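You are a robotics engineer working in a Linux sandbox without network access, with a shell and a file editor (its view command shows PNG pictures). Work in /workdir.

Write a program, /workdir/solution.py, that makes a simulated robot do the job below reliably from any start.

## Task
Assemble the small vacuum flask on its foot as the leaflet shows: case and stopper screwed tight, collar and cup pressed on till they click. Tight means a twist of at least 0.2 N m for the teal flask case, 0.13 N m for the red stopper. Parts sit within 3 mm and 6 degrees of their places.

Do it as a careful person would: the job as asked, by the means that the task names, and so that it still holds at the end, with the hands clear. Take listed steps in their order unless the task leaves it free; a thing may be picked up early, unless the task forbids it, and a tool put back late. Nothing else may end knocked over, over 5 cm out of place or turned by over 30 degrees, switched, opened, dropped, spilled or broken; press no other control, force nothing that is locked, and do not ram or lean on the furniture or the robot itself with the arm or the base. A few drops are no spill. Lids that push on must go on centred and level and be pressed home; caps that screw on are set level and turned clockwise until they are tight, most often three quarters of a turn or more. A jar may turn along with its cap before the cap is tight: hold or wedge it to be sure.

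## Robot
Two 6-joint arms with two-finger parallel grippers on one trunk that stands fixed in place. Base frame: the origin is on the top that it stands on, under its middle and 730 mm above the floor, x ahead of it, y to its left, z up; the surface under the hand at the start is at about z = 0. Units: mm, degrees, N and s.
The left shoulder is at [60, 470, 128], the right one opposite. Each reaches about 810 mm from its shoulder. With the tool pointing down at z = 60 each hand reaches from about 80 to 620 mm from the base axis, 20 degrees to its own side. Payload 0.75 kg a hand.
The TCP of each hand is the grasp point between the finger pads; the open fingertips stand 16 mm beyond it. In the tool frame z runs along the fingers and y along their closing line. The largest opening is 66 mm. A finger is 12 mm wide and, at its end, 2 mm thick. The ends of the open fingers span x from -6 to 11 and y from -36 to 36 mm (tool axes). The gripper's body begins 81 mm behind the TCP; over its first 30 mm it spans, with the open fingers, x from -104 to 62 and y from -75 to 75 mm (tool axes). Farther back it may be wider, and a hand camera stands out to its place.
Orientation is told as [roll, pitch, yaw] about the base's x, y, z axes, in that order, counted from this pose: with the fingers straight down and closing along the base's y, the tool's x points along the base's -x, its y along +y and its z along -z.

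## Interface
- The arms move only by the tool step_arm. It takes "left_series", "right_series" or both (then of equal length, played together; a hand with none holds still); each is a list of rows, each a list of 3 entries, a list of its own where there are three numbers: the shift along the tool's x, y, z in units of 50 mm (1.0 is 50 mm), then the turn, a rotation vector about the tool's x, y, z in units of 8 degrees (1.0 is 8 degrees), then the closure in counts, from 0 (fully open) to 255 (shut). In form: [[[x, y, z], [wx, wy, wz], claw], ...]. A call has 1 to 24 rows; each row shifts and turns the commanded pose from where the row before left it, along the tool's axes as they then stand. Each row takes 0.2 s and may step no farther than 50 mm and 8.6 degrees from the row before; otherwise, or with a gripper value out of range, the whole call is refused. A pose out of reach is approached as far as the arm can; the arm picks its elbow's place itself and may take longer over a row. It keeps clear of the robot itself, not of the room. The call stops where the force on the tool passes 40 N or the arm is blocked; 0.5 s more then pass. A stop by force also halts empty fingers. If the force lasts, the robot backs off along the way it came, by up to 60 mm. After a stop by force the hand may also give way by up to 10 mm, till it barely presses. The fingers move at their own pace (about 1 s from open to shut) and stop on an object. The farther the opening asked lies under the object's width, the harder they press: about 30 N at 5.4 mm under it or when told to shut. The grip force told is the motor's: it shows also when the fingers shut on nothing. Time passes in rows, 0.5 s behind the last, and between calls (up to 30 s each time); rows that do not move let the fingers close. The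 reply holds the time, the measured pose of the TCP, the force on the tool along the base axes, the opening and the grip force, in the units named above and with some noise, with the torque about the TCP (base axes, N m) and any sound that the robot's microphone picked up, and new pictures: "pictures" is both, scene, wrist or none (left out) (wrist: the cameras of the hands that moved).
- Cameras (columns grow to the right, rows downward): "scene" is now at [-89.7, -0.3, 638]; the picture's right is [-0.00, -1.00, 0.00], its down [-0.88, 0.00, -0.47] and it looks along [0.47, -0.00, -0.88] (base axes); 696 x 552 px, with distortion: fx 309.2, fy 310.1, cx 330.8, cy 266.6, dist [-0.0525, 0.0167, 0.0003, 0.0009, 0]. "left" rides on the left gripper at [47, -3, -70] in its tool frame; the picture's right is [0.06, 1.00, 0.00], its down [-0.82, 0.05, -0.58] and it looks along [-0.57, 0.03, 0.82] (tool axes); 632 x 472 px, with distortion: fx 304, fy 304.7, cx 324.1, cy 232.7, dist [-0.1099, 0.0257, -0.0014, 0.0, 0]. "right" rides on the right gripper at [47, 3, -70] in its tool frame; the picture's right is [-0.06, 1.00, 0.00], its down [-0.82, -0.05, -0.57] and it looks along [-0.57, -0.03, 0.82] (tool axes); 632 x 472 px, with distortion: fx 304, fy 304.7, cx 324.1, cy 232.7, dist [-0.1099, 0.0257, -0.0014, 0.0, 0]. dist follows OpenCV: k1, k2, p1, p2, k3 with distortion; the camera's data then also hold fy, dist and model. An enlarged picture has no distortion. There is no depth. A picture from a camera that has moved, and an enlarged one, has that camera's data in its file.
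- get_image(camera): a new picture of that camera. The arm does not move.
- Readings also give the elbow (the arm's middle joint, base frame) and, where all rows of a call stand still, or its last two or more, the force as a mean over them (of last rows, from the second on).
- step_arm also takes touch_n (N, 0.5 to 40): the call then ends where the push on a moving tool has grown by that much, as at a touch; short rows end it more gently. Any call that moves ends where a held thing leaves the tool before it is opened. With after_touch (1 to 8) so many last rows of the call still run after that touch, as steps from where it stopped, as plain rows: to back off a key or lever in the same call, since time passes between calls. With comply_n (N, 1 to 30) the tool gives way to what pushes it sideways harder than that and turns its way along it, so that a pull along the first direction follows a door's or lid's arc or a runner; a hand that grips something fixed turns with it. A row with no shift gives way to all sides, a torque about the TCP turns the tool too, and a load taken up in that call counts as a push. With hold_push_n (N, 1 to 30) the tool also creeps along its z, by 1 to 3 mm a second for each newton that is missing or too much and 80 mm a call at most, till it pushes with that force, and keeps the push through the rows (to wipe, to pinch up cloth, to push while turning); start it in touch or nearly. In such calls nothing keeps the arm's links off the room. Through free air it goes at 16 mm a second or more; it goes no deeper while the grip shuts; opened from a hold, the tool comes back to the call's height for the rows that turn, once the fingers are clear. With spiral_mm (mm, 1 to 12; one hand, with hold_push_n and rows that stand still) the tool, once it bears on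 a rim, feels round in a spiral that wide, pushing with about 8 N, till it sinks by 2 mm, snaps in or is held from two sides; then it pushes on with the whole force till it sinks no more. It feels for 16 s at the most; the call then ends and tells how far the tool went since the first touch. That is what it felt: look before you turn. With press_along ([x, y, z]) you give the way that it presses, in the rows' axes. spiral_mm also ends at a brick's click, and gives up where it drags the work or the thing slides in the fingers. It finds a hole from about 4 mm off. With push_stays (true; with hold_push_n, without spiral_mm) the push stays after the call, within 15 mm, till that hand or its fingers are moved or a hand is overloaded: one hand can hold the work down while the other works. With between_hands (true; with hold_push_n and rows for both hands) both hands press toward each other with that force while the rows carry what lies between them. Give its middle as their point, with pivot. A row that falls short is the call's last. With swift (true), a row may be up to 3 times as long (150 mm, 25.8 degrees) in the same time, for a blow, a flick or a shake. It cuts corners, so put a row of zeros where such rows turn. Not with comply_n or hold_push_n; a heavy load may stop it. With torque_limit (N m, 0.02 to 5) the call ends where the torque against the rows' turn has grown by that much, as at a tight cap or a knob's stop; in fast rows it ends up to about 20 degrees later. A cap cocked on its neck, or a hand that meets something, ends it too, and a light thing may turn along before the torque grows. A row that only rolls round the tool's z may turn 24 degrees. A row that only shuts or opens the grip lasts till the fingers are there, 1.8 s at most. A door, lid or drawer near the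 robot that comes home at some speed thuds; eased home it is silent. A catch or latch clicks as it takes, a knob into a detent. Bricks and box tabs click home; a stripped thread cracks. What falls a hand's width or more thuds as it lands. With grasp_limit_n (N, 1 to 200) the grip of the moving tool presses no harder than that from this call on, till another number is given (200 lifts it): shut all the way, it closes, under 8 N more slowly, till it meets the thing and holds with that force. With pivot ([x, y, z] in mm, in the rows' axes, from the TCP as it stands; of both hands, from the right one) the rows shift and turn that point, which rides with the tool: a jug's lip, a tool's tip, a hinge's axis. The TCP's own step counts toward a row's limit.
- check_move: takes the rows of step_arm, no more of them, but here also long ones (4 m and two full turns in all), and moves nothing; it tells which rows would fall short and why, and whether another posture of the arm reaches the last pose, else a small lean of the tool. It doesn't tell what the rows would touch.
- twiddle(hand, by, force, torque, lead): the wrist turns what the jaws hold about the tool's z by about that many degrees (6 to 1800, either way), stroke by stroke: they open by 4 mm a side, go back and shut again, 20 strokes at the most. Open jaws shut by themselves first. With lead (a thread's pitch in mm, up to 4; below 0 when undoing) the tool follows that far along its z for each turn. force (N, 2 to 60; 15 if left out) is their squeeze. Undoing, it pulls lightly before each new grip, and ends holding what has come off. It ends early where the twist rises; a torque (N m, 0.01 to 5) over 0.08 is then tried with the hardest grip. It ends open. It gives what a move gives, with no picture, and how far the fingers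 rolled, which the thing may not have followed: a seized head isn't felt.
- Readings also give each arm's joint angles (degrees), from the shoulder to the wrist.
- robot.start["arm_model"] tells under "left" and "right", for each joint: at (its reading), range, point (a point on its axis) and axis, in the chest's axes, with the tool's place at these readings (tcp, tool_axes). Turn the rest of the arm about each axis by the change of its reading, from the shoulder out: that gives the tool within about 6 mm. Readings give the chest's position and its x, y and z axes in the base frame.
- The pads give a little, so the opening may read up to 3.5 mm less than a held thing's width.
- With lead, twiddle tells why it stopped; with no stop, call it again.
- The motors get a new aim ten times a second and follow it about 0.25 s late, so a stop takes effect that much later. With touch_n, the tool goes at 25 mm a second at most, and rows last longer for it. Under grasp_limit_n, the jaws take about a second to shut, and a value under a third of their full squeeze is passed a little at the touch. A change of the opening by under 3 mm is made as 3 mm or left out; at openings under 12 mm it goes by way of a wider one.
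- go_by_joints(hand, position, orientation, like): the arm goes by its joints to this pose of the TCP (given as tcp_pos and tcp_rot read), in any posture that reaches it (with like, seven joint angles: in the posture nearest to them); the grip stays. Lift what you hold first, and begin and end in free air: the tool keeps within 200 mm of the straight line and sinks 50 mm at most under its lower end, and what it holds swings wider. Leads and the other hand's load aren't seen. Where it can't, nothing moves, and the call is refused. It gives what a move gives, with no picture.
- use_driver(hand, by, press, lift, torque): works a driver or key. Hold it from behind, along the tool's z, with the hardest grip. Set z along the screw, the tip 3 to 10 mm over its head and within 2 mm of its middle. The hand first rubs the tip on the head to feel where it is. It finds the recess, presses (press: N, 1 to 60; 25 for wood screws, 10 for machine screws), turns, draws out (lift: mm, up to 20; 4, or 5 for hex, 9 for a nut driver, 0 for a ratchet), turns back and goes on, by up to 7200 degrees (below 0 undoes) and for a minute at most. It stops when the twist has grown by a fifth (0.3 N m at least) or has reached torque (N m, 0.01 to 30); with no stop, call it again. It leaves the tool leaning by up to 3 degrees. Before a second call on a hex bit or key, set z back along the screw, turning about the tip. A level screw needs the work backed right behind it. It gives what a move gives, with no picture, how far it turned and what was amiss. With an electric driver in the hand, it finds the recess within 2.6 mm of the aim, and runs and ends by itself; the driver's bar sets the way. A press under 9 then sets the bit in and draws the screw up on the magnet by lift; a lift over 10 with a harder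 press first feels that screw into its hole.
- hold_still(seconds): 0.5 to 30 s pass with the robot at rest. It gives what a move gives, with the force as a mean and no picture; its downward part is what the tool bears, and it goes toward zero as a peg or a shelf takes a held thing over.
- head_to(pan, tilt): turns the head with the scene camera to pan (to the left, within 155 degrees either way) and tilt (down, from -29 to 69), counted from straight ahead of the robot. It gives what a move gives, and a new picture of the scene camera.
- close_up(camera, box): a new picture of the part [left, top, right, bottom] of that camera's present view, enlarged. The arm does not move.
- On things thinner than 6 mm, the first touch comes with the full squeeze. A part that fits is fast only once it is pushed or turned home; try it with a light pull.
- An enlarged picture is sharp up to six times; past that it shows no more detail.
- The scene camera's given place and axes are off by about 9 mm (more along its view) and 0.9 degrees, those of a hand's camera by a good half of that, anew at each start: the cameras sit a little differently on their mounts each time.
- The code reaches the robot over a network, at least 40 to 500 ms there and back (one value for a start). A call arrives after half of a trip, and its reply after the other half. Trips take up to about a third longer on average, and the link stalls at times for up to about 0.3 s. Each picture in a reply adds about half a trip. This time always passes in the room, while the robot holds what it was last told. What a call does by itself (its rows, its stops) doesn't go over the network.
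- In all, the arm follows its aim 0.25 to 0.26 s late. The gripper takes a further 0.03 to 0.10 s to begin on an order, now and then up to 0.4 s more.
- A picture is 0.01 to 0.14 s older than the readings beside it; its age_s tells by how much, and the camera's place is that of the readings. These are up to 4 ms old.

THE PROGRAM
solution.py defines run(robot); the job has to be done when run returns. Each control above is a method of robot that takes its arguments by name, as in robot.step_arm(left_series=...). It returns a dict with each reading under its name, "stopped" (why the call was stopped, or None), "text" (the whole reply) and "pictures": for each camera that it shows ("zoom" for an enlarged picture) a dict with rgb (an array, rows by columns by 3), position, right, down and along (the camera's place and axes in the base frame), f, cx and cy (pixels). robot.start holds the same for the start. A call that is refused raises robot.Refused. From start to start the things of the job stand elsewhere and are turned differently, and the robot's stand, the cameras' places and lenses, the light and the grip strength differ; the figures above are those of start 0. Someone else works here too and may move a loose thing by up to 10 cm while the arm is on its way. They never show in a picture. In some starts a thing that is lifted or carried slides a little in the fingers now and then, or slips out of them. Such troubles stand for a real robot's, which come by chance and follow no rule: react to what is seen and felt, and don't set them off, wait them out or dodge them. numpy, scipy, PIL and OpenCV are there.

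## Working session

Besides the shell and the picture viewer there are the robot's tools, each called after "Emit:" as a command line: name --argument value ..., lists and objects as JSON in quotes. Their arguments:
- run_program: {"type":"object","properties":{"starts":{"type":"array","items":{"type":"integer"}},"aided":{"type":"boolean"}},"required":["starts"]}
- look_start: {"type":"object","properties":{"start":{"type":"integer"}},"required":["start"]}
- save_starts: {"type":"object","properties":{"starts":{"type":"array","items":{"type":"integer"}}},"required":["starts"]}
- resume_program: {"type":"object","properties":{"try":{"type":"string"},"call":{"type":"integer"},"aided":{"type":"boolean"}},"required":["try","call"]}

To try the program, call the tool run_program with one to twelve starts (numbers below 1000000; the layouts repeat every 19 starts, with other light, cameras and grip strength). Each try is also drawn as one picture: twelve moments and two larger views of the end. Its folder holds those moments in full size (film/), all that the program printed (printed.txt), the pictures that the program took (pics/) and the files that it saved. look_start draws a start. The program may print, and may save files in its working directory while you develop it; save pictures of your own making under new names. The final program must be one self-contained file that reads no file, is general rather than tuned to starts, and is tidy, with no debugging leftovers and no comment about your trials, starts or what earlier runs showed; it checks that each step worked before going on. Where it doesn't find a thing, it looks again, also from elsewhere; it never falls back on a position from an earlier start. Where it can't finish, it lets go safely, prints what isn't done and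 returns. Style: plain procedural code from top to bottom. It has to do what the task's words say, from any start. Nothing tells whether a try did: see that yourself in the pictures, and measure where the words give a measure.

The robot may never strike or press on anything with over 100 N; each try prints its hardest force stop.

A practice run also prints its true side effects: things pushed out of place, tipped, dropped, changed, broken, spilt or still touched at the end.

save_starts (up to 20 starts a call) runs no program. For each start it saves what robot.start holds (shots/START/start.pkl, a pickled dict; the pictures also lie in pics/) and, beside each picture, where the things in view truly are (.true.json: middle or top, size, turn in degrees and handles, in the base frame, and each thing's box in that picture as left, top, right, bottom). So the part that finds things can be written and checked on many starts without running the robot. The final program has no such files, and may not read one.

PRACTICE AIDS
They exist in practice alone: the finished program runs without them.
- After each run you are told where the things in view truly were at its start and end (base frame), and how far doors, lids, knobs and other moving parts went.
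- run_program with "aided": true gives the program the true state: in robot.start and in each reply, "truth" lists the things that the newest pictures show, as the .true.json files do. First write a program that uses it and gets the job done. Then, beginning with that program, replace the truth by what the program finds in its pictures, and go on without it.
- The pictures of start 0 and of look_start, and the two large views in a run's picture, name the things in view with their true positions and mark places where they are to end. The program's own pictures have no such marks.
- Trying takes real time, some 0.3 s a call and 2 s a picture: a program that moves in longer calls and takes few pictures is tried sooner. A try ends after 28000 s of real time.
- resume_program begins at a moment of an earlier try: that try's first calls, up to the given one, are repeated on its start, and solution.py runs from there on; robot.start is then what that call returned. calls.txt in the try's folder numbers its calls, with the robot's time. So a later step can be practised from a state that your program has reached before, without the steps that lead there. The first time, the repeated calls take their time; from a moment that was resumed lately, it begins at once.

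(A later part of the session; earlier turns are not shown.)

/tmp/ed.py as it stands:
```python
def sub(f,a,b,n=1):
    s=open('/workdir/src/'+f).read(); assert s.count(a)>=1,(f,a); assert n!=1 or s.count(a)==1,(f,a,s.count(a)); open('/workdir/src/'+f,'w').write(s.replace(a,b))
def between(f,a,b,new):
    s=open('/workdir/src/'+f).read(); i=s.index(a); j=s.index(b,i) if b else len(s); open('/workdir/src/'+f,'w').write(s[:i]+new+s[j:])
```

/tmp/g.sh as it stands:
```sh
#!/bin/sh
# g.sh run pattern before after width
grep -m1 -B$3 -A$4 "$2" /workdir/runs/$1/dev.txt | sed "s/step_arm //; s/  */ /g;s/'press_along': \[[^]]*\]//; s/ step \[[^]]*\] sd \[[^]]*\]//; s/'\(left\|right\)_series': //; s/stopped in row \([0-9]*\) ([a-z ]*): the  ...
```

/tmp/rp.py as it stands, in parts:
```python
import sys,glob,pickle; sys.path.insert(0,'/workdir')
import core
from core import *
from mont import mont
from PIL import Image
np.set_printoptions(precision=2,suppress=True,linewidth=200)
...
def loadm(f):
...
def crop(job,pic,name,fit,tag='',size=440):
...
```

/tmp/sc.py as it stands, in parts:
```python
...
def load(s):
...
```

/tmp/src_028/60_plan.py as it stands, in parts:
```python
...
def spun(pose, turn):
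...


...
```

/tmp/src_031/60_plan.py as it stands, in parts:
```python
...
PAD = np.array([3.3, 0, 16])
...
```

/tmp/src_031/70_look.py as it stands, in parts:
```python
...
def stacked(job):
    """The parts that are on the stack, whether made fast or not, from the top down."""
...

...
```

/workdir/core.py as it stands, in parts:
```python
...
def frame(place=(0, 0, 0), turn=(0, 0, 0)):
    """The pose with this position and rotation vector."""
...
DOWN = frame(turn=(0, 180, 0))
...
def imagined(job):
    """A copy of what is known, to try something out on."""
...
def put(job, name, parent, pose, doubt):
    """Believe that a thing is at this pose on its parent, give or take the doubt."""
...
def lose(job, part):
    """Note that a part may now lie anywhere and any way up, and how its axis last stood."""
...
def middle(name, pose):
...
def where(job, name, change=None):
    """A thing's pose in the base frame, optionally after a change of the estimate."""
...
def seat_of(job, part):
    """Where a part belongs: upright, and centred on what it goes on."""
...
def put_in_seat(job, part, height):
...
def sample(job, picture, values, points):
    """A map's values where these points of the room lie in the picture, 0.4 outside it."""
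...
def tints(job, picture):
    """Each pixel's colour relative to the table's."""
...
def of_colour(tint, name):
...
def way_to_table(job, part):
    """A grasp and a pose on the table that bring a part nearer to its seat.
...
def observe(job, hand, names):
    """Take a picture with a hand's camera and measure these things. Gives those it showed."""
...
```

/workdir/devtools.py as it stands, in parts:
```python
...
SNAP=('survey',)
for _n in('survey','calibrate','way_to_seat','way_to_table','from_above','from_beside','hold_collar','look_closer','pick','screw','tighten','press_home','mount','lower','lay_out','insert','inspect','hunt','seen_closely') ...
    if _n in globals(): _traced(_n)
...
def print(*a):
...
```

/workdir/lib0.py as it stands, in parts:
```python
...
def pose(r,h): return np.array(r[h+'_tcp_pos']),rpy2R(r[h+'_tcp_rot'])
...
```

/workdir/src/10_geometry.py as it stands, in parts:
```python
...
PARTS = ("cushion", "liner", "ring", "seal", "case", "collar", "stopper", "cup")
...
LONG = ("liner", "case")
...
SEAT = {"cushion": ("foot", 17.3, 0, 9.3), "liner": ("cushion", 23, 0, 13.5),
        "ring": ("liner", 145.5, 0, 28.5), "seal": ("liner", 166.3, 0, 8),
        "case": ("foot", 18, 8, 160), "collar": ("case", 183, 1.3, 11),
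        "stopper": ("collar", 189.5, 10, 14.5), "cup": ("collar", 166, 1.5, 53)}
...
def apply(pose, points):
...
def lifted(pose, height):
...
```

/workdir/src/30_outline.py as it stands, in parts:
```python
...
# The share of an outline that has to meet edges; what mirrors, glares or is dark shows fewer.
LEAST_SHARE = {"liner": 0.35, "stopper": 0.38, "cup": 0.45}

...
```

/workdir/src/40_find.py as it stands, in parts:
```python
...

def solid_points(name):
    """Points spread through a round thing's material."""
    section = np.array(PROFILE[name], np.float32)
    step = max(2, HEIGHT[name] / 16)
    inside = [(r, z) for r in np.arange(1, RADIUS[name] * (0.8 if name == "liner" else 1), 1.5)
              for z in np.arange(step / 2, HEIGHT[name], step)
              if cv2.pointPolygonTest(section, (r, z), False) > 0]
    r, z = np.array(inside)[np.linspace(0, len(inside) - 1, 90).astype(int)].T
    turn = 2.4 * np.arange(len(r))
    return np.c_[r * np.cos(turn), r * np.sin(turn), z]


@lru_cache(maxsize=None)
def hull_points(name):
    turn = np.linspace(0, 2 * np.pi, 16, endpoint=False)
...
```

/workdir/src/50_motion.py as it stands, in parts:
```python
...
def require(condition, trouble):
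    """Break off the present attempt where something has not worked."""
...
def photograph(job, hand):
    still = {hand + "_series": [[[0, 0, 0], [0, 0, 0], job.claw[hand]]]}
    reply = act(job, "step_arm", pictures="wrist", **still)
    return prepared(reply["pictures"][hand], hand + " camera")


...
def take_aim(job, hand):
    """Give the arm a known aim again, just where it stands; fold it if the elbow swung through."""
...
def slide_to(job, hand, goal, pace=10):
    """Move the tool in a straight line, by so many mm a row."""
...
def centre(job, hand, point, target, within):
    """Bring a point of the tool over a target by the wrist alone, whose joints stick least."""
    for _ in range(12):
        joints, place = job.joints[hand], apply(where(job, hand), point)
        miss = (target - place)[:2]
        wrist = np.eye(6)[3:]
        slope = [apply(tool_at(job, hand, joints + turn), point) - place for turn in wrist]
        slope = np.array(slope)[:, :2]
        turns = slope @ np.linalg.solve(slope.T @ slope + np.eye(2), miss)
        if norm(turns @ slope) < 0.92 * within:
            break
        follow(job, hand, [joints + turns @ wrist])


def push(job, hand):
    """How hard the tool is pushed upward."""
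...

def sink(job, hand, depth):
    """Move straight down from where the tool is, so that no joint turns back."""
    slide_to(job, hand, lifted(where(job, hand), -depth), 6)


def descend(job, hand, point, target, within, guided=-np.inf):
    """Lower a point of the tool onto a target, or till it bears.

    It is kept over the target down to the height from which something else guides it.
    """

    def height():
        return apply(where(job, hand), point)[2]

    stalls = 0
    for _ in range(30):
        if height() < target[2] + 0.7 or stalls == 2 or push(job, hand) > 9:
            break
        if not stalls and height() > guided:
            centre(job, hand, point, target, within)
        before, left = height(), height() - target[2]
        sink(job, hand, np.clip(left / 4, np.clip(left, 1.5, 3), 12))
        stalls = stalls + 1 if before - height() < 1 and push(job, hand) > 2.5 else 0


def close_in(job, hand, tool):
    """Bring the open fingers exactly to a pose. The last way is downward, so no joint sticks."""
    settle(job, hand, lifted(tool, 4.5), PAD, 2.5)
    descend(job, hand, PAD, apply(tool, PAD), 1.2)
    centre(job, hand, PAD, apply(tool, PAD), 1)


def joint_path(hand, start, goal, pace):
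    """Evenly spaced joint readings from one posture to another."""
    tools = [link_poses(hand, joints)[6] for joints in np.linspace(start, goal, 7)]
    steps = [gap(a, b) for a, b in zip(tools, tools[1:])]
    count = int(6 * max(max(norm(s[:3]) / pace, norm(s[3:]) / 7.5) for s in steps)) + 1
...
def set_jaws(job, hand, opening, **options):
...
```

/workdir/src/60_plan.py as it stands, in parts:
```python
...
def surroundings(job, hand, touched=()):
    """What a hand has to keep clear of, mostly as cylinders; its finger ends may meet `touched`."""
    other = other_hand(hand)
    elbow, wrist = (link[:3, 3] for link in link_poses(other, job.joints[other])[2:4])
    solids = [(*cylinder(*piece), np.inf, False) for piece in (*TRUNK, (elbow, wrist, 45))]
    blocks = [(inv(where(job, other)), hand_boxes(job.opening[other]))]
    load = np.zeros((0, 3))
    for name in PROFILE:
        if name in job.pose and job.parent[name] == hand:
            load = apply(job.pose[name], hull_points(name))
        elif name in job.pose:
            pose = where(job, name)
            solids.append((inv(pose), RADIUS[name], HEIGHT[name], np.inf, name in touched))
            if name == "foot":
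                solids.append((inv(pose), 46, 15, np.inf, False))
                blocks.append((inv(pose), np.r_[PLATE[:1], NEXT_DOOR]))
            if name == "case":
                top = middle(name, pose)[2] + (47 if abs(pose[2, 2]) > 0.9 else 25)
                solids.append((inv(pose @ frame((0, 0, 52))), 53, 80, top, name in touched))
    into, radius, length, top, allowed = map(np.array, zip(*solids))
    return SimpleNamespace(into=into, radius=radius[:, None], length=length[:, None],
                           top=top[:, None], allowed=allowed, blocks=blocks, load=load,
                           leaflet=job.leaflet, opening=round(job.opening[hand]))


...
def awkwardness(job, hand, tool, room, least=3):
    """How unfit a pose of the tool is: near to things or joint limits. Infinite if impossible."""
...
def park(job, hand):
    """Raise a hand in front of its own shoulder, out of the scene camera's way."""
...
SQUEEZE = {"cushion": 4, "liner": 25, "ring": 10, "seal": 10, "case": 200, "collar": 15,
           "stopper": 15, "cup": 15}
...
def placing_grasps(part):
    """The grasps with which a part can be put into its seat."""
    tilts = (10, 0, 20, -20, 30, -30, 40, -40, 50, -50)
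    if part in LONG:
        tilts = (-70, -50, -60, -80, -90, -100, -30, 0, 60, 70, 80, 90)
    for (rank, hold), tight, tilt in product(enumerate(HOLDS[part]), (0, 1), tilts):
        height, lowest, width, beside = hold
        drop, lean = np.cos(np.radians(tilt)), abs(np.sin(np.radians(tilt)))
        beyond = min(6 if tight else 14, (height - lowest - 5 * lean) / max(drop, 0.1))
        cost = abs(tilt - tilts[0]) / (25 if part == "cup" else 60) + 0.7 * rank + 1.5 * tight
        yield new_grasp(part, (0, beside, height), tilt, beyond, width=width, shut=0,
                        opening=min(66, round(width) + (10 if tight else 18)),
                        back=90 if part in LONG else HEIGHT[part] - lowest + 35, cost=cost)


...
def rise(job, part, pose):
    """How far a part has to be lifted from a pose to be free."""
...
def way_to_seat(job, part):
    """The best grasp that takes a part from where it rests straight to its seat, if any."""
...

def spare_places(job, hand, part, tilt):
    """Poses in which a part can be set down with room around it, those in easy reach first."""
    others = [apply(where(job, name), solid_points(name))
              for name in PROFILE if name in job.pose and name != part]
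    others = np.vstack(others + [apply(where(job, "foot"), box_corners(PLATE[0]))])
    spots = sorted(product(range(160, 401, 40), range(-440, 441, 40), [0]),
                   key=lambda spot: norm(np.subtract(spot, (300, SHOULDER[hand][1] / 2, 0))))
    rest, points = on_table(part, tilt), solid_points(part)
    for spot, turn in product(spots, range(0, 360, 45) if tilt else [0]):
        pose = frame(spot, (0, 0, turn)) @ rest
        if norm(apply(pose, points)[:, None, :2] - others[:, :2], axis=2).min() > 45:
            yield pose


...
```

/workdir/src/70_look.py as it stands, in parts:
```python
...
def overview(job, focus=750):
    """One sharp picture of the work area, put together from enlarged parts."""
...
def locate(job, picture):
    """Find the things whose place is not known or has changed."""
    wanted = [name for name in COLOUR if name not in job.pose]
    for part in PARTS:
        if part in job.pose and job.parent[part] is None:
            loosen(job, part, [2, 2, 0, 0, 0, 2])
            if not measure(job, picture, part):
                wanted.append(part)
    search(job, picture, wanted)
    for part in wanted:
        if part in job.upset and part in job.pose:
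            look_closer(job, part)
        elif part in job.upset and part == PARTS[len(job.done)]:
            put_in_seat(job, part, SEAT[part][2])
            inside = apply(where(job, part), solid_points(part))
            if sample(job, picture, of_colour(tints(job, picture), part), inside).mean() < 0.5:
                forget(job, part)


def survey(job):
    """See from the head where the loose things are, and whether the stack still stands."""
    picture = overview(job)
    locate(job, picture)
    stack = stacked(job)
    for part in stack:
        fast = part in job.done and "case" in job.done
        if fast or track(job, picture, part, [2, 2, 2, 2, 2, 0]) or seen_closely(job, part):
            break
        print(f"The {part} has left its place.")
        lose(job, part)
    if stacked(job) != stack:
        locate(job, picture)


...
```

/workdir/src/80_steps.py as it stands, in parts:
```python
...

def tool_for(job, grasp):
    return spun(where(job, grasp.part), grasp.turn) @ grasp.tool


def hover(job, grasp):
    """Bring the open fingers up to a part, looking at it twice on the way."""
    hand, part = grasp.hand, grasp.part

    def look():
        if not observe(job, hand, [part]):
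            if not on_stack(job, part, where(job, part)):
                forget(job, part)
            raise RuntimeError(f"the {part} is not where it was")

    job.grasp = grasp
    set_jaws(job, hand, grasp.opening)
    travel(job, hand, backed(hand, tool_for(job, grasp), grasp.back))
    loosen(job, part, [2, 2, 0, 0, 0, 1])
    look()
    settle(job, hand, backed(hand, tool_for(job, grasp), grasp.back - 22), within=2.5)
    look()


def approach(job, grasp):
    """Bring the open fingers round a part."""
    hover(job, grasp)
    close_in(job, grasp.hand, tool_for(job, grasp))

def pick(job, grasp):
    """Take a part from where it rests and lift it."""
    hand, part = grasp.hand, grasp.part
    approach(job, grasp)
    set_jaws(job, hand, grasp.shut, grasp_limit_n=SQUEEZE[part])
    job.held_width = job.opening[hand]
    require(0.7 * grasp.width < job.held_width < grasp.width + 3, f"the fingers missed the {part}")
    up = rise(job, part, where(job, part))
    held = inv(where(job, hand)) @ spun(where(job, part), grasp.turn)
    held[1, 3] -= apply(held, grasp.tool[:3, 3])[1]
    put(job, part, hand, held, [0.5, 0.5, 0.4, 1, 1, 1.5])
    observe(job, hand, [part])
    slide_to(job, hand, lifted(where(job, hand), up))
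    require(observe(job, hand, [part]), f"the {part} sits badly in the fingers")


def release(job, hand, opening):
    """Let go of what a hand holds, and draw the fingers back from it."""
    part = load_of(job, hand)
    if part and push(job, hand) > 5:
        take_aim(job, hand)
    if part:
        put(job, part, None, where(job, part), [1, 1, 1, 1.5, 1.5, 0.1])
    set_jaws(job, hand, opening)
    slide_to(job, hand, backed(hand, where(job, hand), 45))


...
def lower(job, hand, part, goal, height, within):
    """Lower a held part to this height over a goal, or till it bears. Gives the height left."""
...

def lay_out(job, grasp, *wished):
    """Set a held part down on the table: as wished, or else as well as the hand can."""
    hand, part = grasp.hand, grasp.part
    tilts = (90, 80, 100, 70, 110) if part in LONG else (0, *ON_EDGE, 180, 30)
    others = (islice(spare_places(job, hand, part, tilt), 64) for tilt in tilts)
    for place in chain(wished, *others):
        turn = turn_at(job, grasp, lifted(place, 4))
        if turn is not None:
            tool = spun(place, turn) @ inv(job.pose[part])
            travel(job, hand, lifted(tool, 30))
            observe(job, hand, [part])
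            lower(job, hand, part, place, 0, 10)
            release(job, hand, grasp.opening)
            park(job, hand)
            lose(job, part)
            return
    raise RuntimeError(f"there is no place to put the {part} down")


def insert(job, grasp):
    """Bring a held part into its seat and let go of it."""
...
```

```bash
cd /workdir; awk '/> mount seal/{f=1} f{print} /< pick None/{if(f) exit}' runs/042_start38/dev.txt | grep -v "survey\|^> " | sed "s/step_arm //; s/  */ /g; s/'\(left\|right\)_series': //; s/ step \[.*//" | cut -c1-140 | tail -n +20 | head -90
```

```text
 #216 379.6s l {5} at [119.1 76.1 45.7] F [-0.2, -3.3, -2.4] open 24.2 grip 0.1 
 #217 383.8s l {17} at [250.9 469.7 280.5] F [-0.3, 0.2, -2.7] open 24.2 grip 0.0 
< way_to_seat part=seal tilt=-40 width=9 shut=0 opening=27 back=42.5 cost=2.6 hand=left turn=50 cpu 1.1
 #222 387.4s l {2} at [250.6 471. 281.8] F [0.5, -0.4, -1.0] open 27.3 grip 0.1 
 #223 391.6s l {17} at [124.9 80.7 51.8] F [-1.5, 2.9, 0.8] open 27.3 grip 0.1 
 055@224 left seal share 0.65 n 246 surprise 0.7
 #225 393.9s l {3} at [114.9 69.4 31. ] F [-0.5, 2.7, 1.8] open 27.3 grip 0.0 
 056@226 left seal share 0.69 n 220 surprise 1.0
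 #227 396.1s l {2} at [105.6 58.7 21.3] F [-1.3, 3.2, 0.8] open 27.3 grip 0.1 
 #228 397.0s l {1} at [105.2 57.4 18.9] F [0.3, 0.7, 0.7] open 27.3 grip 0.0 
 #229 397.9s l {1} at [105.6 57.6 18.4] F [-0.1, -0.2, 6.2] open 27.3 grip 0.0 
 #230 398.8s l {1} at [105.9 58.2 18.1] F [-1.8, -1.9, 6.9] open 27.6 grip 0.9 
 #231 399.7s l {1} at [105.9 58.1 18.3] F [-0.3, -0.4, 4.8] open 27.3 grip 0.5 
 #232 400.6s l {1} at [105.9 58.1 18.3] F [0.7, 2.6, 7.3] open 27.0 grip 0.0 
 #233 402.7s l {2, 'grasp_limit_n': 10} at [106.7 56.9 17.3] F [0.3, 0.2, 6.0] open 12.1 grip 9.6 
!! Trouble: the fingers missed the seal.
 #234 404.0s l {2} at [106. 57.1 17. ] F [-0.8, 1.4, 7.2] open 23.6 grip 0.1 
 #235 405.7s l {5} at [123.2 80.4 50.2] F [0.7, -3.5, -1.2] open 23.9 grip 0.1 
 #236 409.9s l {17} at [250.6 468.1 280.4] F [0.9, 0.1, -1.4] open 23.9 grip 0.0 
< way_to_seat part=seal tilt=50 width=9 shut=0 opening=27 back=42.5 cost=2.6 hand=left turn=250 cpu 1.3
 #241 413.9s l {2} at [250.3 469.5 282.1] F [-0.2, -0.1, -0.3] open 27.0 grip 0.1 
 #242 419.5s l {24} at [191.6 95.3 120. ] F [0.6, -0.5, 0.7] open 27.0 grip 0.0 
 #243 421.5s l {6} at [141.6 73.4 50.4] F [0.8, -0.9, 1.3] open 27.0 grip 0.1 
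 057@244 left seal share 0.86 n 260 surprise 1.1
 #245 423.9s l {3} at [135.3 61.5 31.9] F [-1.0, 3.2, 1.0] open 27.0 grip 0.1 
 058@246 left seal share 0.87 n 189 surprise 1.1
 #247 426.2s l {2} at [130.3 45.5 24.8] F [0.1, 3.2, 0.8] open 27.0 grip 0.1 
 #248 427.1s l {1} at [130. 43.6 23.5] F [-0.5, 2.1, 1.5] open 27.0 grip 0.1 
 #249 428.1s l {1} at [130.1 42.8 22.1] F [0.7, 2.3, 5.1] open 27.0 grip 0.2 
 #250 429.0s l {1} at [129.8 42.7 21.9] F [-1.0, -0.6, 9.1] open 27.0 grip 0.0 
 #251 429.9s l {1} at [129.6 42.5 22.1] F [-2.0, -1.1, 12.3] open 27.0 grip 0.5 
 #252 430.8s l {1} at [129.6 42.5 22.1] F [-2.1, -2.5, 12.3] open 27.0 grip 0.1 
 #253 431.7s l {1} at [129.3 42.7 22.2] F [-2.8, -3.7, 12.8] open 27.0 grip 0.2 
 #254 432.6s l {1} at [129. 42.6 22.6] F [-3.3, -5.6, 13.0] open 27.0 grip 0.1 
 #255 433.5s l {1} at [129.1 43.5 22.4] F [-4.9, -7.0, 14.1] open 27.0 grip 0.8 
 #256 434.4s l {1} at [129.2 43.5 22.7] F [-4.3, -6.9, 15.8] open 27.0 grip 0.1 
 #257 435.3s l {1} at [129.4 43.5 22.7] F [-4.1, -0.9, 20.0] open 27.3 grip 0.7 
 #258 436.3s l {1} at [129.5 43.4 22.8] F [-5.2, -2.3, 19.5] open 27.6 grip 1.4 
 #259 437.1s l {1} at [129.4 43.4 22.9] F [-5.4, -3.7, 19.8] open 27.6 grip 0.9 
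 #260 438.0s l {1} at [129.5 43.2 23. ] F [-6.5, -5.0, 20.4] open 27.6 grip 1.9 
 #261 438.9s l {1} at [129.3 43.7 22.8] F [-6.1, -7.0, 19.9] open 27.0 grip 0.6 
 #262 445.5s l {2, 'grasp_limit_n': 10} at [127.3 44.6 21.7] F [-6.2, -6.4, 17.4] open 13.0 grip 7.4 
!! Trouble: the fingers missed the seal.
 #263 446.8s l {2} at [133. 44.7 22.1] F [-2.7, -7.3, 20.1] open 24.5 grip 0.0 
 #264 448.5s l {5} at [144.3 80.5 42.1] F [0.8, -2.6, -0.9] open 25.1 grip 0.0 
 #265 454.1s l {24} at [282.1 376.3 239.9] F [0.2, -0.6, -2.6] open 25.1 grip 0.0 
 #266 455.8s l {5} at [251. 470.5 279.7] F [0.5, 0.4, -2.7] open 25.1 grip 0.1 
< way_to_seat part=seal tilt=30 width=9 shut=0 opening=27 back=42.5 cost=2.5 hand=left turn=240 cpu 1.2
 #271 459.8s l {2} at [250.4 471.8 280.9] F [0.9, 0.4, -2.2] open 27.9 grip 0.0 
 #272 465.4s l {24} at [149.4 102. 72.7] F [-0.9, 2.2, -0.2] open 27.9 grip 0.1 
 #273 466.3s l {1} at [145.6 78.4 57.5] F [-0.4, 2.0, 0.6] open 27.9 grip 0.1 
 059@274 left seal share 0.77 n 273 surprise 1.0
 #275 468.7s l {3} at [141.4 66.1 41.7] F [-0.6, 2.5, 0.6] open 27.9 grip 0.0 
 #276 469.6s l {1} at [139.5 65.8 39.9] F [-1.5, 1.8, 0.8] open 27.9 grip 0.1 
 060@277 left seal share 0.80 n 239 surprise 1.8
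 #278 471.9s l {2} at [134.6 59.5 26.2] F [-0.3, 1.7, 0.9] open 27.9 grip 0.0 
 #279 472.8s l {1} at [135.5 56.8 26.7] F [-0.8, 1.8, 1.0] open 27.9 grip 0.0 
 #280 473.7s l {1} at [135.6 57.4 26.3] F [0.0, 0.5, 0.6] open 27.9 grip 0.0 
 #281 474.6s l {1} at [134.4 57.1 24.7] F [0.5, -0.3, 1.0] open 27.9 grip 0.1 
 #282 475.5s l {1} at [135.4 58.6 23.3] F [0.2, -0.5, 1.1] open 27.9 grip 0.0 
 #283 476.4s l {1} at [135.7 58. 22.3] F [0.8, -1.0, 1.2] open 27.9 grip 0.1 
 #284 477.3s l {1} at [135.7 58.6 21.3] F [0.5, -0.6, 2.7] open 27.9 grip 0.1 
 #285 479.8s l {2, 'grasp_limit_n': 10} at [133.9 60.2 19.3] F [0.2, 2.5, 7.6] open 9.6 grip 13.2 
 061@286 left seal share 0.87 n 128 surprise 3.4
 #287 483.4s l {4} at [133.1 61.3 51.6] F [-0.3, 0.8, -2.4] open 9.6 grip 12.9 
 062@288 left seal share 0.86 n 131 surprise 1.3
< pick None cpu 2.9
```

```bash
cd /workdir; /tmp/g.sh 042_start39 "sits badly" 14 30 170; ls runs/042_start38/m05[3-9]* runs/042_start38/m06[0-2]*.jpg | grep jpg | tr '\n' ' '
```

```text
 057@193 left liner share 0.67 n 116 surprise 1.3 
 058@193 left ring share 0.89 n 211 surprise 1.8 
 #194 343.0s l {2} at seat+[ 2.1 -0.1 28.5] 0.3deg F [-1.9, 4.9, -2.2] open 8.3 grip 13.5 
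 #195 343.9s l {1} at seat+[-0.4 -1.3 21.5] 0.1deg F [2.6, -4.2, 1.9] open 8.3 grip 13.4 
> lower left seal 13 1.2
 #196 344.7s l {1} at seat+[-1.4 1.2 18.6] 0.8deg F [1.7, -3.5, 0.7] open 8.3 grip 13.4 
 #197 345.6s l {1} at seat+[-0.5 0.7 18.7] 0.7deg F [2.4, -3.8, 1.3] open 8.3 grip 13.6 
 #198 346.4s l {1} at seat+[-0.2 -0.2 18.1] 0.5deg F [2.8, -5.4, 2.0] open 8.3 grip 13.3 
 #199 347.3s l {1} at seat+[-0.1 -0.1 14.9] 0.5deg F [2.5, -4.9, 2.2] open 8.3 grip 13.6 
 #200 348.2s l {1} at seat+[-0.2 -0.1 12.1] 0.5deg F [1.8, -5.2, 1.7] open 8.3 grip 13.9 
< lower 12.136711718254531 cpu 0.0
 059@201 left seal share 0.47 n 147 surprise 0.5 
 060@201 left foot share 0.93 n 134 surprise 1.0 
 062@201 left ring share 0.94 n 100 surprise 1.3 
!! Trouble: the seal sits badly in the fingers.
 #202 351.5s l {2} at seat+[ 0.3 0.8 22.8] 0.6deg F [-2.1, 4.2, -2.4] open 8.3 grip 13.9 
> lay_out
 #203 356.4s l {20} at [295.6 242.2 50.5] F [0.4, 0.1, 1.9] open 8.3 grip 12.9 
 063@204 left seal share 0.85 n 150 surprise 1.6 
> lower left seal 0 10
 #205 359.5s l {2} at [295.7 242.4 42.7] F [1.8, -1.0, 0.6] open 8.3 grip 13.3 
 #206 360.4s l {1} at [296.1 242.7 36.5] F [0.9, 0.0, 0.7] open 8.3 grip 13.1 
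 #207 361.2s l {1} at [297. 241.9 31.9] F [-0.9, 0.5, 1.3] open 8.3 grip 12.9 
 #208 362.1s l {1} at [297.3 241.9 28.6] F [0.8, -0.5, 0.8] open 8.3 grip 13.6 
 #209 363.0s l {1} at [297. 242.2 25.4] F [0.4, -0.3, 0.8] open 8.3 grip 13.5 
 #210 363.8s l {1} at [297.5 242.4 22.6] F [0.6, 0.3, 3.9] open 8.3 grip 13.2 
 #211 364.7s l {1} at [297.8 242.8 22.2] F [-1.2, 1.2, 8.4] open 8.3 grip 13.0 
 #212 365.5s l {1} at [297.9 243.1 20.8] F [-1.7, 2.2, 14.4] open 8.3 grip 13.2 
< lower 1.9756794157220128 cpu 0.1
 #213 366.4s go_by_joints l {} at [298. 243. 20.8] F [0.0, -0.1, 4.2] open 8.3 grip 13.3 
 #214 367.7s l {2} at [298.1 243. 20.9] F [0.4, -0.1, -0.5] open 27.3 grip 0.0 
 #215 369.3s l {5} at [301.3 232.2 62.1] F [-0.1, 1.2, -1.4] open 27.3 grip 0.0 
 #216 372.4s l {12} at [251.4 468.6 280.2] F [1.4, -0.2, 1.5] open 27.3 grip 0.2 
< lay_out None cpu 1.4
> survey
> look_closer seal
< look_closer None cpu 0.3
< survey None cpu 1.3
> mount seal
> way_to_seat seal
< way_to_seat part=seal tilt=10 width=9 shut=0 opening=27 back=42.5 cost=1.0 hand=left turn=320 cpu 2.7
> pick
 #222 378.6s l {2} at [249.5 468.8 279.9] F [1.3, -1.2, -0.1] open 27.3 grip 0.1 
 #223 381.3s l {10} at [288. 253.3 65. ] F [-0.2, 0.2, 2.3] open 27.3 grip 0.1 
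 064@224 left seal share 0.64 n 288 surprise 1.7 
runs/042_start38/m053_seal.jpg runs/042_start38/m054_seal.jpg runs/042_start38/m055_seal.jpg runs/042_start38/m056_seal.jpg runs/042_start38/m057_seal.jpg runs/042_start38/m058_seal.jpg runs/042_start38/m059_seal.jpg runs/042_start38/m060_seal.jpg runs/042_start38/m061_seal.jpg runs/042_start38/m062_seal.jpg 
```

```bash
cd /workdir; cat mkstate.py | head -30; cat > /tmp/probe3.py <<'E'

def run(robot):
    np.set_printoptions(precision=1,suppress=True,linewidth=200)
    r=robot.start;h='left'
    def show(r):
        t=[x for x in (r.get('truth') or []) if 'glass' in x['name']]
        print(r['time_s'],r['left_tcp_pos'],r['left_opening'],r['left_grip_force'],r['left_ft_force'],r['stopped'],r.get('heard'),[(x['centre'],x['yaw'],x['tilt']) for x in t])
    show(r)
    now=frame(r['left_tcp_pos']);now[:3,:3]=Rotation.from_euler('xyz',r['left_tcp_rot'],degrees=True).as_matrix()@DOWN[:3,:3]
    up=now[:3,:3].T@[0,0,1]
    for k in range(9):
        r=robot.step_arm(left_series=[[(up*8/50).tolist(),[0,0,0],255]],pictures='wrist');show(r)
E
cat core.py /tmp/probe3.py > solution.py
```

```text
import sys,pickle,base64,zlib,numpy as np
d=pickle.load(open(sys.argv[1],'rb'))
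if isinstance(d,tuple): d=d[2]
if not d.get('lens'): d['lens']={h:dict(f=304,fy=304.7,cx=324,cy=233,dist=[-.11,.026,0,0,0],size=np.array([632,472])) for h in('left','right')}
open('/tmp/state.py','w').write(f"STATE={base64.b64encode(zlib.compress(pickle.dumps(d)))!r}\nSTATE_CALL={sys.argv[2]}\n")
```

Emit:
resume_program --try "042_start40" --call 115 --aided true

```text
start 40: the program ran to its end; ended at 208 s after 9 calls; force stops 1, the hardest at 43 N; side effects: fl liner is still touched; picture: runs/045_start40/film.png
truly, at the start (base frame, mm): black liner cushion middle [62.0, 321.0, 10.0], turned 40.0 degrees; silvered glass liner middle [9.0, 139.0, 24.0], turned -155.0 degrees; orange shoulder ring middle [241.0, 352.0, 7.0], turned 143.0 degrees; white mouth seal middle [378.0, 136.0, 6.0], turned -18.0 degrees; teal flask case middle [299.0, -254.0, 24.0], turned 91.0 degrees; cream pouring collar middle [310.0, 26.0, 11.0], turned -71.0 degrees; red stopper middle [225.0, -119.0, 15.0], turned 145.0 degrees; cream cup middle [48.0, -263.0, 29.0], turned 99.0 degrees; flask leaflet middle [524.0, 30.0, 133.0], turned -90.0 degrees; flask foot middle [200.0, 30.0, 16.0], turned -90.0 degrees
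truly, at the end (base frame, mm): black liner cushion middle [200.0, 31.0, 27.0], turned 110.0 degrees; silvered glass liner middle [-16.0, 134.0, 80.0], turned 177.0 degrees; orange shoulder ring middle [241.0, 352.0, 7.0], turned 143.0 degrees; white mouth seal middle [378.0, 136.0, 6.0], turned -18.0 degrees; teal flask case middle [299.0, -254.0, 24.0], turned 91.0 degrees; cream pouring collar middle [310.0, 26.0, 11.0], turned -71.0 degrees; red stopper middle [225.0, -119.0, 15.0], turned 145.0 degrees; cream cup middle [48.0, -263.0, 29.0], turned 99.0 degrees; flask foot middle [200.0, 30.0, 16.0], turned -89.0 degrees
199.9 [-8.3, 199.5, 25.6] 29.2 22.3 [0.5, 0.8, 3.7] None None [([0.0, 129.0, 23.0], -170.0, 90)]
200.7 [-9.3, 202.1, 26.9] 29.2 22.3 [1.1, -0.5, -2.0] None None [([0.0, 132.0, 24.0], -170.0, 89)]
201.6 [-9.1, 203.4, 32.8] 29.2 22.2 [0.0, -1.0, -3.8] None None [([0.0, 133.0, 30.0], -170.0, 89)]
202.4 [-9.8, 204.4, 40.8] 30.8 0.2 [0.6, 0.8, -2.7] None None [([-8.0, 134.0, 30.0], -178.0, 83)]
203.2 [-9.9, 204.6, 49.2] 29.2 22.1 [-0.8, 1.0, -3.2] None None [([-13.0, 134.0, 38.0], 177.0, 83)]
204.1 [-10.0, 204.3, 57.6] 29.2 22.4 [0.2, 0.2, -2.9] None None [([-13.0, 134.0, 46.0], 177.0, 83)]
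204.9 [-10.3, 203.2, 64.9] 29.2 22.6 [-0.3, -0.2, -3.0] None None [([-14.0, 133.0, 54.0], 177.0, 83)]
205.8 [-10.7, 204.1, 72.7] 29.2 22.8 [-1.0, -0.5, -2.8] None None [([-15.0, 134.0, 62.0], 177.0, 83)]
206.6 [-10.9, 204.7, 81.2] 29.2 22.4 [-0.4, -1.0, -3.1] None None [([-16.0, 134.0, 71.0], 177.0, 83)]
207.5 [-10.8, 204.2, 89.8] 29.2 22.4 [-0.7, 0.0, -2.8] None None [([-16.0, 134.0, 80.0], 177.0, 83)]
```

```bash
cd /workdir; cat > /tmp/e1.py <<'E'
exec(open('/tmp/ed.py').read())
sub('50_motion.py','''        if norm(turns @ slope) < 0.92 * within:
            break
''','''        if norm(turns @ slope) < 0.92 * within or bears(job, hand):
            break
''')
sub('50_motion.py','''def sink(job, hand, depth):''','''def bears(job, hand):
    """Whether the force on the tool is more than the joints' friction can feign."""
    return push(job, hand) > 9 or norm(job.reply[hand + "_ft_force"]) > 14


def sink(job, hand, depth):''')
sub('50_motion.py','''stalls == 2 or push(job, hand) > 9:''','''stalls == 2 or bears(job, hand):''')
sub('50_motion.py','''    centre(job, hand, PAD, apply(tool, PAD), 1)
''','''    centre(job, hand, PAD, apply(tool, PAD), 1)
    if push(job, hand) > 5:
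        # Fingertips that rest on something would not close freely.
        take_aim(job, hand)
        slide_to(job, hand, lifted(where(job, hand), 1.5))
        centre(job, hand, PAD, apply(tool, PAD), 1.5)
''')
sub('60_plan.py','''    if part in LONG:
        tilts = (-70,''','''    if part == "seal":
        tilts = tilts[:6]
    if part in LONG:
        tilts = (-70,''')
sub('60_plan.py','''def spare_places(job''','''def tool_for(job, grasp):
    return spun(where(job, grasp.part), grasp.turn) @ grasp.tool


def way_to_drag(job, grasp):
    """Where a long part that only the tips of a rolled hand can reach is best dragged, if at all."""
    hand, part, tool = grasp.hand, grasp.part, tool_for(job, grasp)
    if part not in LONG or abs(tool[2, 1]) < 0.5:
        return None
    trial, best = imagined(job), (grasp.cost - 2, None)
    put(trial, part, hand, inv(tool) @ where(job, part), np.zeros(6))
    room = surroundings(trial, hand)
    room.opening = grasp.opening
    for heading in np.radians(range(0, 360, 20)):
        for length in range(20, 181, 20):
            shift = frame((length * np.cos(heading), length * np.sin(heading), 0))
            if awkwardness(job, hand, lifted(shift @ tool, 12), room, 11) == np.inf:
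                break
            put(trial, part, None, shift @ where(job, part), np.zeros(6))
            after = length % 60 == 0 and way_to_seat(trial, part)
            if after and after.cost + length / 200 < best[0]:
                best = after.cost + length / 200, trial.pose[part]
    return best[1]


def spare_places(job''')
sub('80_steps.py','''def tool_for(job, grasp):
    return spun(where(job, grasp.part), grasp.turn) @ grasp.tool


''','')
between('80_steps.py','def pick(job, grasp):','def release(job','''def grip(job, grasp):
    """Close the fingers on a part where it rests."""
    hand, part = grasp.hand, grasp.part
    approach(job, grasp)
    set_jaws(job, hand, grasp.shut, grasp_limit_n=SQUEEZE[part])
    job.held_width = job.opening[hand]
    require(0.7 * grasp.width < job.held_width < grasp.width + 3, f"the fingers missed the {part}")
    held = inv(where(job, hand)) @ spun(where(job, part), grasp.turn)
    held[1, 3] -= apply(held, grasp.tool[:3, 3])[1]
    put(job, part, hand, held, [0.5, 0.5, 0.4, 1, 1, 1.5])
    observe(job, hand, [part])


def pick(job, grasp):
    """Take a part from where it rests and lift it."""
    hand, part = grasp.hand, grasp.part
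    up = rise(job, part, where(job, part))
    grip(job, grasp)
    slide_to(job, hand, lifted(where(job, hand), up))
    require(observe(job, hand, [part]), f"the {part} sits badly in the fingers")


''')
sub('80_steps.py','''def lay_out(job, grasp, *wished):''','''def set_down(job, grasp, place):
    """Lower a held part onto the table, and leave it there to be found anew."""
    observe(job, grasp.hand, [grasp.part])
    lower(job, grasp.hand, grasp.part, place, 0, 10)
    release(job, grasp.hand, grasp.opening)
    park(job, grasp.hand)
    lose(job, grasp.part)


def drag(job, grasp, place):
    """Draw a part along the table, where it can't fall."""
    shift = (place - where(job, grasp.part))[:3, 3]
    grip(job, grasp)
    slide_to(job, grasp.hand, frame(shift + [0, 0, 2]) @ where(job, grasp.hand), 6)
    set_down(job, grasp, place)


def lay_out(job, grasp, *wished):''')
sub('80_steps.py','''            observe(job, hand, [part])
            lower(job, hand, part, place, 0, 10)
            release(job, hand, grasp.opening)
            park(job, hand)
            lose(job, part)
            return
''','''            set_down(job, grasp, place)
            return
''')
sub('80_steps.py','''            return
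        pick(job, grasp)
        insert(job, grasp)
''','''            return
        place = way_to_drag(job, grasp)
        if place is not None:
            drag(job, grasp, place)
            return
        pick(job, grasp)
        insert(job, grasp)
''')
sub('30_outline.py','''LEAST_SHARE = {"liner": 0.35, "stopper": 0.38, "cup": 0.45}''','''LEAST_SHARE = {"liner": 0.35, "seal": 0.43, "stopper": 0.38, "cup": 0.45}''')
E
python3 /tmp/e1.py; cat /tmp/ed.py; sed -i "s/'survey','calibrate','way_to_seat',/'survey','calibrate','way_to_drag','drag','way_to_seat',/" devtools.py; ./build.sh devtools.py; grep -n "grip" src/60_plan.py | head; cat > /tmp/p4.py <<'E'
exec(open('/tmp/rp.py').read())
import time
def loads(f): return SimpleNamespace(**pickle.load(open(f,'rb')),robot=None,reply={})
def br(g): return g and {k:(round(v,2) if isinstance(v,float) else v) for k,v in vars(g).items() if k!='tool'}
job=loads('runs/042_start40/state083.pkl')
g=way_to_seat(job,'liner');print(br(g));t=time.time();p=way_to_drag(job,g);print(time.time()-t,middle('liner',where(job,'liner')),middle('liner',p))
put(job,'liner',None,p,np.zeros(6));print(br(way_to_seat(job,'liner')))
E
ls runs/042_start40/state* | head -4; python3 /tmp/p4.py
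```

```text
def sub(f,a,b,n=1):
    s=open('/workdir/src/'+f).read(); assert s.count(a)>=1,(f,a); assert n!=1 or s.count(a)==1,(f,a,s.count(a)); open('/workdir/src/'+f,'w').write(s.replace(a,b))
def between(f,a,b,new):
    s=open('/workdir/src/'+f).read(); i=s.index(a); j=s.index(b,i) if b else len(s); open('/workdir/src/'+f,'w').write(s[:i]+new+s[j:])
5:    """Points on the gripper's faces in the tool frame, and which are on the fingers' ends."""
212:def best_turn(job, hand, pose, grip, room, back, up):
213:    """The least awkward turn of a grip about a part's axis, with room to draw back and to lift."""
216:        tool = spun(pose, turn) @ grip
runs/042_start40/state009.pkl
runs/042_start40/state083.pkl
runs/042_start40/state103.pkl
runs/042_start40/state130.pkl
{'part': 'liner', 'tilt': -90, 'width': 29.5, 'shut': 0, 'opening': 40, 'back': 90, 'cost': np.float64(8.88), 'hand': 'left', 'turn': 230}
6.987562656402588 [  2.39 138.25  23.49] [171.53 199.81  23.49]
{'part': 'liner', 'tilt': -80, 'width': 47, 'shut': 0, 'opening': 65, 'back': 90, 'cost': np.float64(1.11), 'hand': 'left', 'turn': 180}
```

```bash
cd /workdir; cat > /tmp/e1.py <<'E'
exec(open('/tmp/ed.py').read())
sub('80_steps.py','grip(job, grasp)','take_hold(job, grasp)',3)
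sub('60_plan.py','lifted(shift @ tool, 12), room, 11)','lifted(shift @ tool, 16), room, 15)')
sub('60_plan.py','load = apply(job.pose[name], hull_points(name))','load = apply(job.pose[name], np.r_[hull_points(name), solid_points(name)])')
sub('60_plan.py','"""Where a long part that only the tips of a rolled hand can reach is best dragged, if at all."""','"""Where to drag a long part that only the fingertips of a rolled hand can reach, if at all."""')
sub('40_find.py','def solid_points(name):','@lru_cache(maxsize=None)\ndef solid_points(name):')
E
python3 /tmp/e1.py; ./build.sh devtools.py; awk 'length>100{print FILENAME": "FNR": "length}' src/*.py; python3 /tmp/p4.py; cat /tmp/t6.py | head -40; ls shots
```

```text
{'part': 'liner', 'tilt': -90, 'width': 29.5, 'shut': 0, 'opening': 40, 'back': 90, 'cost': np.float64(8.88), 'hand': 'left', 'turn': 230}
6.917449951171875 [  2.39 138.25  23.49] [171.53 199.81  23.49]
{'part': 'liner', 'tilt': -80, 'width': 47, 'shut': 0, 'opening': 65, 'back': 90, 'cost': np.float64(1.11), 'hand': 'left', 'turn': 180}
import sys; sys.path.insert(0,'/tmp')
from sc import *
import time,core
_m=core.match;rec=[];_b=core.best_overlap;last=[0]
def b2(*a):
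    r=_b(*a);last[0]=r[0];return r
def m2(job,pic,n):
    f=_m(job,pic,n);rec.append((n,f.share,middle(n,f.pose),f.pose[:3,2],last[0]));return f
core.match=m2;core.best_overlap=b2
for s in range(19,38):
    job,pics,T=load(s);pic=prepared(mosaic(pics[1:],750),'scene camera');t=time.time();rec.clear()
    search(job,pic,list(COLOUR));T['stand']=frame((62,129,0))@T['foot']
    d={n:middle(n,where(job,n))-middle(n,T[n]) for n in job.pose if n in T};m=np.median(list(d.values()),0)
    bad={n:(np.round(d[n]-m),round(angle(where(job,n)[:3,2],T[n][:3,2]))) for n in d if norm(d[n]-m)>8 or angle(where(job,n)[:3,2],T[n][:3,2])>3}
    wrong={};right={}
    for n,sh,c,a,o in rec:
        D=wrong if norm(c-middle(n,T[n])-m)>15 or angle(a,T[n][:3,2])>10 else right
        D[n]=max(D.get(n,(0,0)),(round(float(o),2),round(float(sh),2)))
    print(s,[n for n in T if n not in d],bad,m[:2].round(),round(time.time()-t,1),'minov',min((v,k) for k,v in right.items()),{k:(right.get(k),v) for k,v in wrong.items() if k in LONG or v[1]>.5})
0
1
10
11
12
13
14
15
16
17
18
2
3
4
5
6
7
8
9
```

```bash
cd /workdir; cat > /tmp/p5.py <<'E'
exec(open('/tmp/rp.py').read())
import time
def loads(f): return SimpleNamespace(**pickle.load(open(f,'rb')),robot=None,reply={})
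def br(g): return g and ' '.join(f'{k}={round(v,2) if isinstance(v,float) else v}' for k,v in vars(g).items() if k in('tilt','cost','hand','turn'))
seen=set()
for d in sorted(glob.glob('runs/0[34]*_start*'))[::-1]:
    lay=int(d.split('start')[1])%19
    if lay in seen: continue
    for f in sorted(glob.glob(d+'/state*.pkl')):
        job=loads(f)
        if len(job.done)==3 and 'seal' in job.pose:
            seen.add(lay);g=way_to_seat(job,'seal');print(lay,where(job,'seal')[:2,3],br(g),flush=True)
            if g is None:
                try: g,p=way_to_table(job,'seal');print('   ',br(g),p[:3,3])
                except RuntimeError as e: print(e)
            break
E
python3 /tmp/p5.py & timeout 500 python3 /tmp/t6.py | cut -c1-200; wait
```

```text
11 [416.68 -54.63] tilt=20 cost=1.43 hand=left turn=300
4 [201.45 393.02] tilt=20 cost=1.69 hand=left turn=210
3 [293.47 176.33] tilt=10 cost=1.09 hand=left turn=330
1 [268.49  54.7 ] tilt=-20 cost=2.41 hand=left turn=50
0 [107.21  33.58] tilt=-30 cost=3.1 hand=left turn=40
17 [338.79  32.66] tilt=10 cost=1.15 hand=left turn=260
15 [432.96  33.67] tilt=10 cost=0.99 hand=left turn=330
13 [251.38 305.07] tilt=20 cost=1.43 hand=left turn=220
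18 [321.8  361.07] tilt=10 cost=1.05 hand=left turn=340
16 [360.24 312.18] tilt=10 cost=0.98 hand=left turn=330
14 [272.3  364.52] tilt=10 cost=1.25 hand=left turn=250
12 [355.97 206.94] tilt=10 cost=1.08 hand=left turn=310
5 [467.2   61.23] tilt=20 cost=1.1 hand=left turn=320
2 [376.97 133.12] tilt=20 cost=1.3 hand=left turn=0
10 [117.8 -64.2] tilt=30 cost=2.34 hand=right turn=120
9 [429.45 145.56] tilt=30 cost=1.52 hand=left turn=260
8 [189.44 -90.41] tilt=10 cost=1.47 hand=right turn=110
6 [204.48 133.37] tilt=10 cost=1.1 hand=left turn=260
7 [415.82 265.8 ] tilt=10 cost=0.91 hand=left turn=330
19 [] {} [3. 4.] 3.1 minov ((0.78, 0.93), 'case') {'case': ((0.78, 0.93), (0.73, 0.69)), 'liner': ((0.91, 0.75), (0.82, 0.49))}
20 [] {} [-3. -4.] 2.9 minov ((0.81, 0.75), 'liner') {'case': ((0.89, 0.92), (0.85, 0.68)), 'liner': ((0.81, 0.75), (0.74, 0.46))}
21 [] {} [-6. -7.] 3.0 minov ((0.79, 0.91), 'cup') {'case': ((0.89, 0.78), (0.85, 0.38)), 'liner': ((0.89, 0.58), (0.8, 0.24))}
22 [] {} [-12.   4.] 3.0 minov ((0.84, 0.89), 'cup') {'case': ((0.92, 0.72), (0.87, 0.5)), 'liner': ((0.88, 0.76), (0.8, 0.46))}
23 [] {} [0. 0.] 3.7 minov ((0.76, 0.91), 'case') {'case': ((0.76, 0.91), (0.72, 0.67)), 'liner': ((0.9, 0.76), (0.82, 0.52))}
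24 [] {} [ 1. -6.] 3.0 minov ((0.73, 0.76), 'collar') {'case': ((0.89, 0.72), (0.84, 0.46)), 'liner': ((0.87, 0.82), (0.82, 0.25))}
25 [] {} [-1.  7.] 3.1 minov ((0.83, 0.7), 'collar') {'case': ((0.88, 0.79), (0.84, 0.6)), 'liner': ((0.89, 0.65), (0.81, 0.56))}
26 [] {} [-3. -4.] 3.3 minov ((0.85, 0.75), 'seal') {'case': ((0.88, 0.76), (0.82, 0.41)), 'liner': ((0.86, 0.64), (0.79, 0.42))}
27 [] {} [-11.  -9.] 2.7 minov ((0.78, 0.82), 'liner') {'case': ((0.93, 0.92), (0.89, 0.51)), 'liner': ((0.78, 0.82), (0.79, 0.18))}
28 [] {} [-1.  7.] 2.8 minov ((0.76, 0.74), 'collar') {'case': (None, (0.81, 0.74)), 'liner': ((0.84, 0.79), (0.78, 0.47))}
29 [] {} [-14.   5.] 2.9 minov ((0.7, 0.74), 'seal') {'case': ((0.74, 0.92), (0.69, 0.42)), 'liner': ((0.88, 0.81), (0.8, 0.52))}
30 [] {} [-3.  9.] 2.8 minov ((0.85, 0.65), 'stand') {'case': (None, (0.82, 0.77)), 'liner': ((0.89, 0.68), (0.8, 0.53))}
31 [] {} [-8.  1.] 3.1 minov ((0.67, 0.85), 'cup') {'case': ((0.78, 0.91), (0.75, 0.5)), 'liner': ((0.86, 0.66), (0.79, 0.18))}
32 [] {} [-3.  5.] 2.8 minov ((0.85, 0.79), 'foot') {'case': (None, (0.81, 0.76)), 'liner': ((0.91, 0.67), (0.81, 0.63))}
33 [] {} [ 8. -4.] 3.2 minov ((0.68, 0.83), 'cup') {'case': (None, (0.81, 0.77)), 'liner': ((0.87, 0.77), (0.77, 0.63))}
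34 [] {} [ 9. -2.] 3.2 minov ((0.81, 0.82), 'case') {'case': ((0.81, 0.82), (0.77, 0.46)), 'liner': ((0.86, 0.62), (0.77, 0.44))}
35 [] {} [-6.  6.] 3.2 minov ((0.86, 0.77), 'collar') {'case': ((0.9, 0.88), (0.85, 0.44)), 'liner': ((0.95, 0.63), (0.84, 0.46))}
36 [] {} [-0.  5.] 2.8 minov ((0.8, 0.94), 'case') {'case': ((0.8, 0.94), (0.75, 0.7)), 'liner': ((0.92, 0.77), (0.83, 0.45))}
37 [] {} [ 1. 12.] 3.4 minov ((0.79, 0.84), 'cup') {'case': (None, (0.86, 0.72)), 'liner': ((0.92, 0.67), (0.84, 0.49))}
```

```bash
cd /workdir; cat > /tmp/e1.py <<'E'
exec(open('/tmp/ed.py').read())
between('70_look.py','''        elif part in job.upset and part == PARTS[len(job.done)]:''','''    stack = stacked(job)''','''

def suppose_seated(job, picture, part):
    """Take a lost part to have dropped into its seat if its colour shows there."""
    inside = apply(lifted(seat_of(job, part), SEAT[part][2]), solid_points(part))
    if sample(job, picture, of_colour(tints(job, picture), part), inside).mean() > 0.5:
        put_in_seat(job, part, SEAT[part][2])


def survey(job):
    """See from the head where the loose things are, and whether the stack still stands."""
    picture = overview(job)
    locate(job, picture)
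    for part in PARTS[len(job.done):][:1]:
        if part in job.upset and part not in job.pose:
            suppose_seated(job, picture, part)
''')
E
python3 /tmp/e1.py; ./build.sh devtools.py; sed -n 44,90p src/70_look.py
```

```text
def locate(job, picture):
    """Find the things whose place is not known or has changed."""
    wanted = [name for name in COLOUR if name not in job.pose]
    for part in PARTS:
        if part in job.pose and job.parent[part] is None:
            loosen(job, part, [2, 2, 0, 0, 0, 2])
            if not measure(job, picture, part):
                wanted.append(part)
    search(job, picture, wanted)
    for part in wanted:
        if part in job.upset and part in job.pose:
            look_closer(job, part)


def suppose_seated(job, picture, part):
    """Take a lost part to have dropped into its seat if its colour shows there."""
    inside = apply(lifted(seat_of(job, part), SEAT[part][2]), solid_points(part))
    if sample(job, picture, of_colour(tints(job, picture), part), inside).mean() > 0.5:
        put_in_seat(job, part, SEAT[part][2])


def survey(job):
    """See from the head where the loose things are, and whether the stack still stands."""
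    picture = overview(job)
    locate(job, picture)
    for part in PARTS[len(job.done):][:1]:
        if part in job.upset and part not in job.pose:
            suppose_seated(job, picture, part)
    stack = stacked(job)
    for part in stack:
        fast = part in job.done and "case" in job.done
        if fast or track(job, picture, part, [2, 2, 2, 2, 2, 0]) or seen_closely(job, part):
            break
        print(f"The {part} has left its place.")
        lose(job, part)
    if stacked(job) != stack:
        locate(job, picture)


def observe(job, hand, names):
    """Take a picture with a hand's camera and measure these things. Gives those it showed."""
    picture = photograph(job, hand)
    seen = []
    for name in names:
        if name == "foot":
            found = measure(job, picture, name)
```

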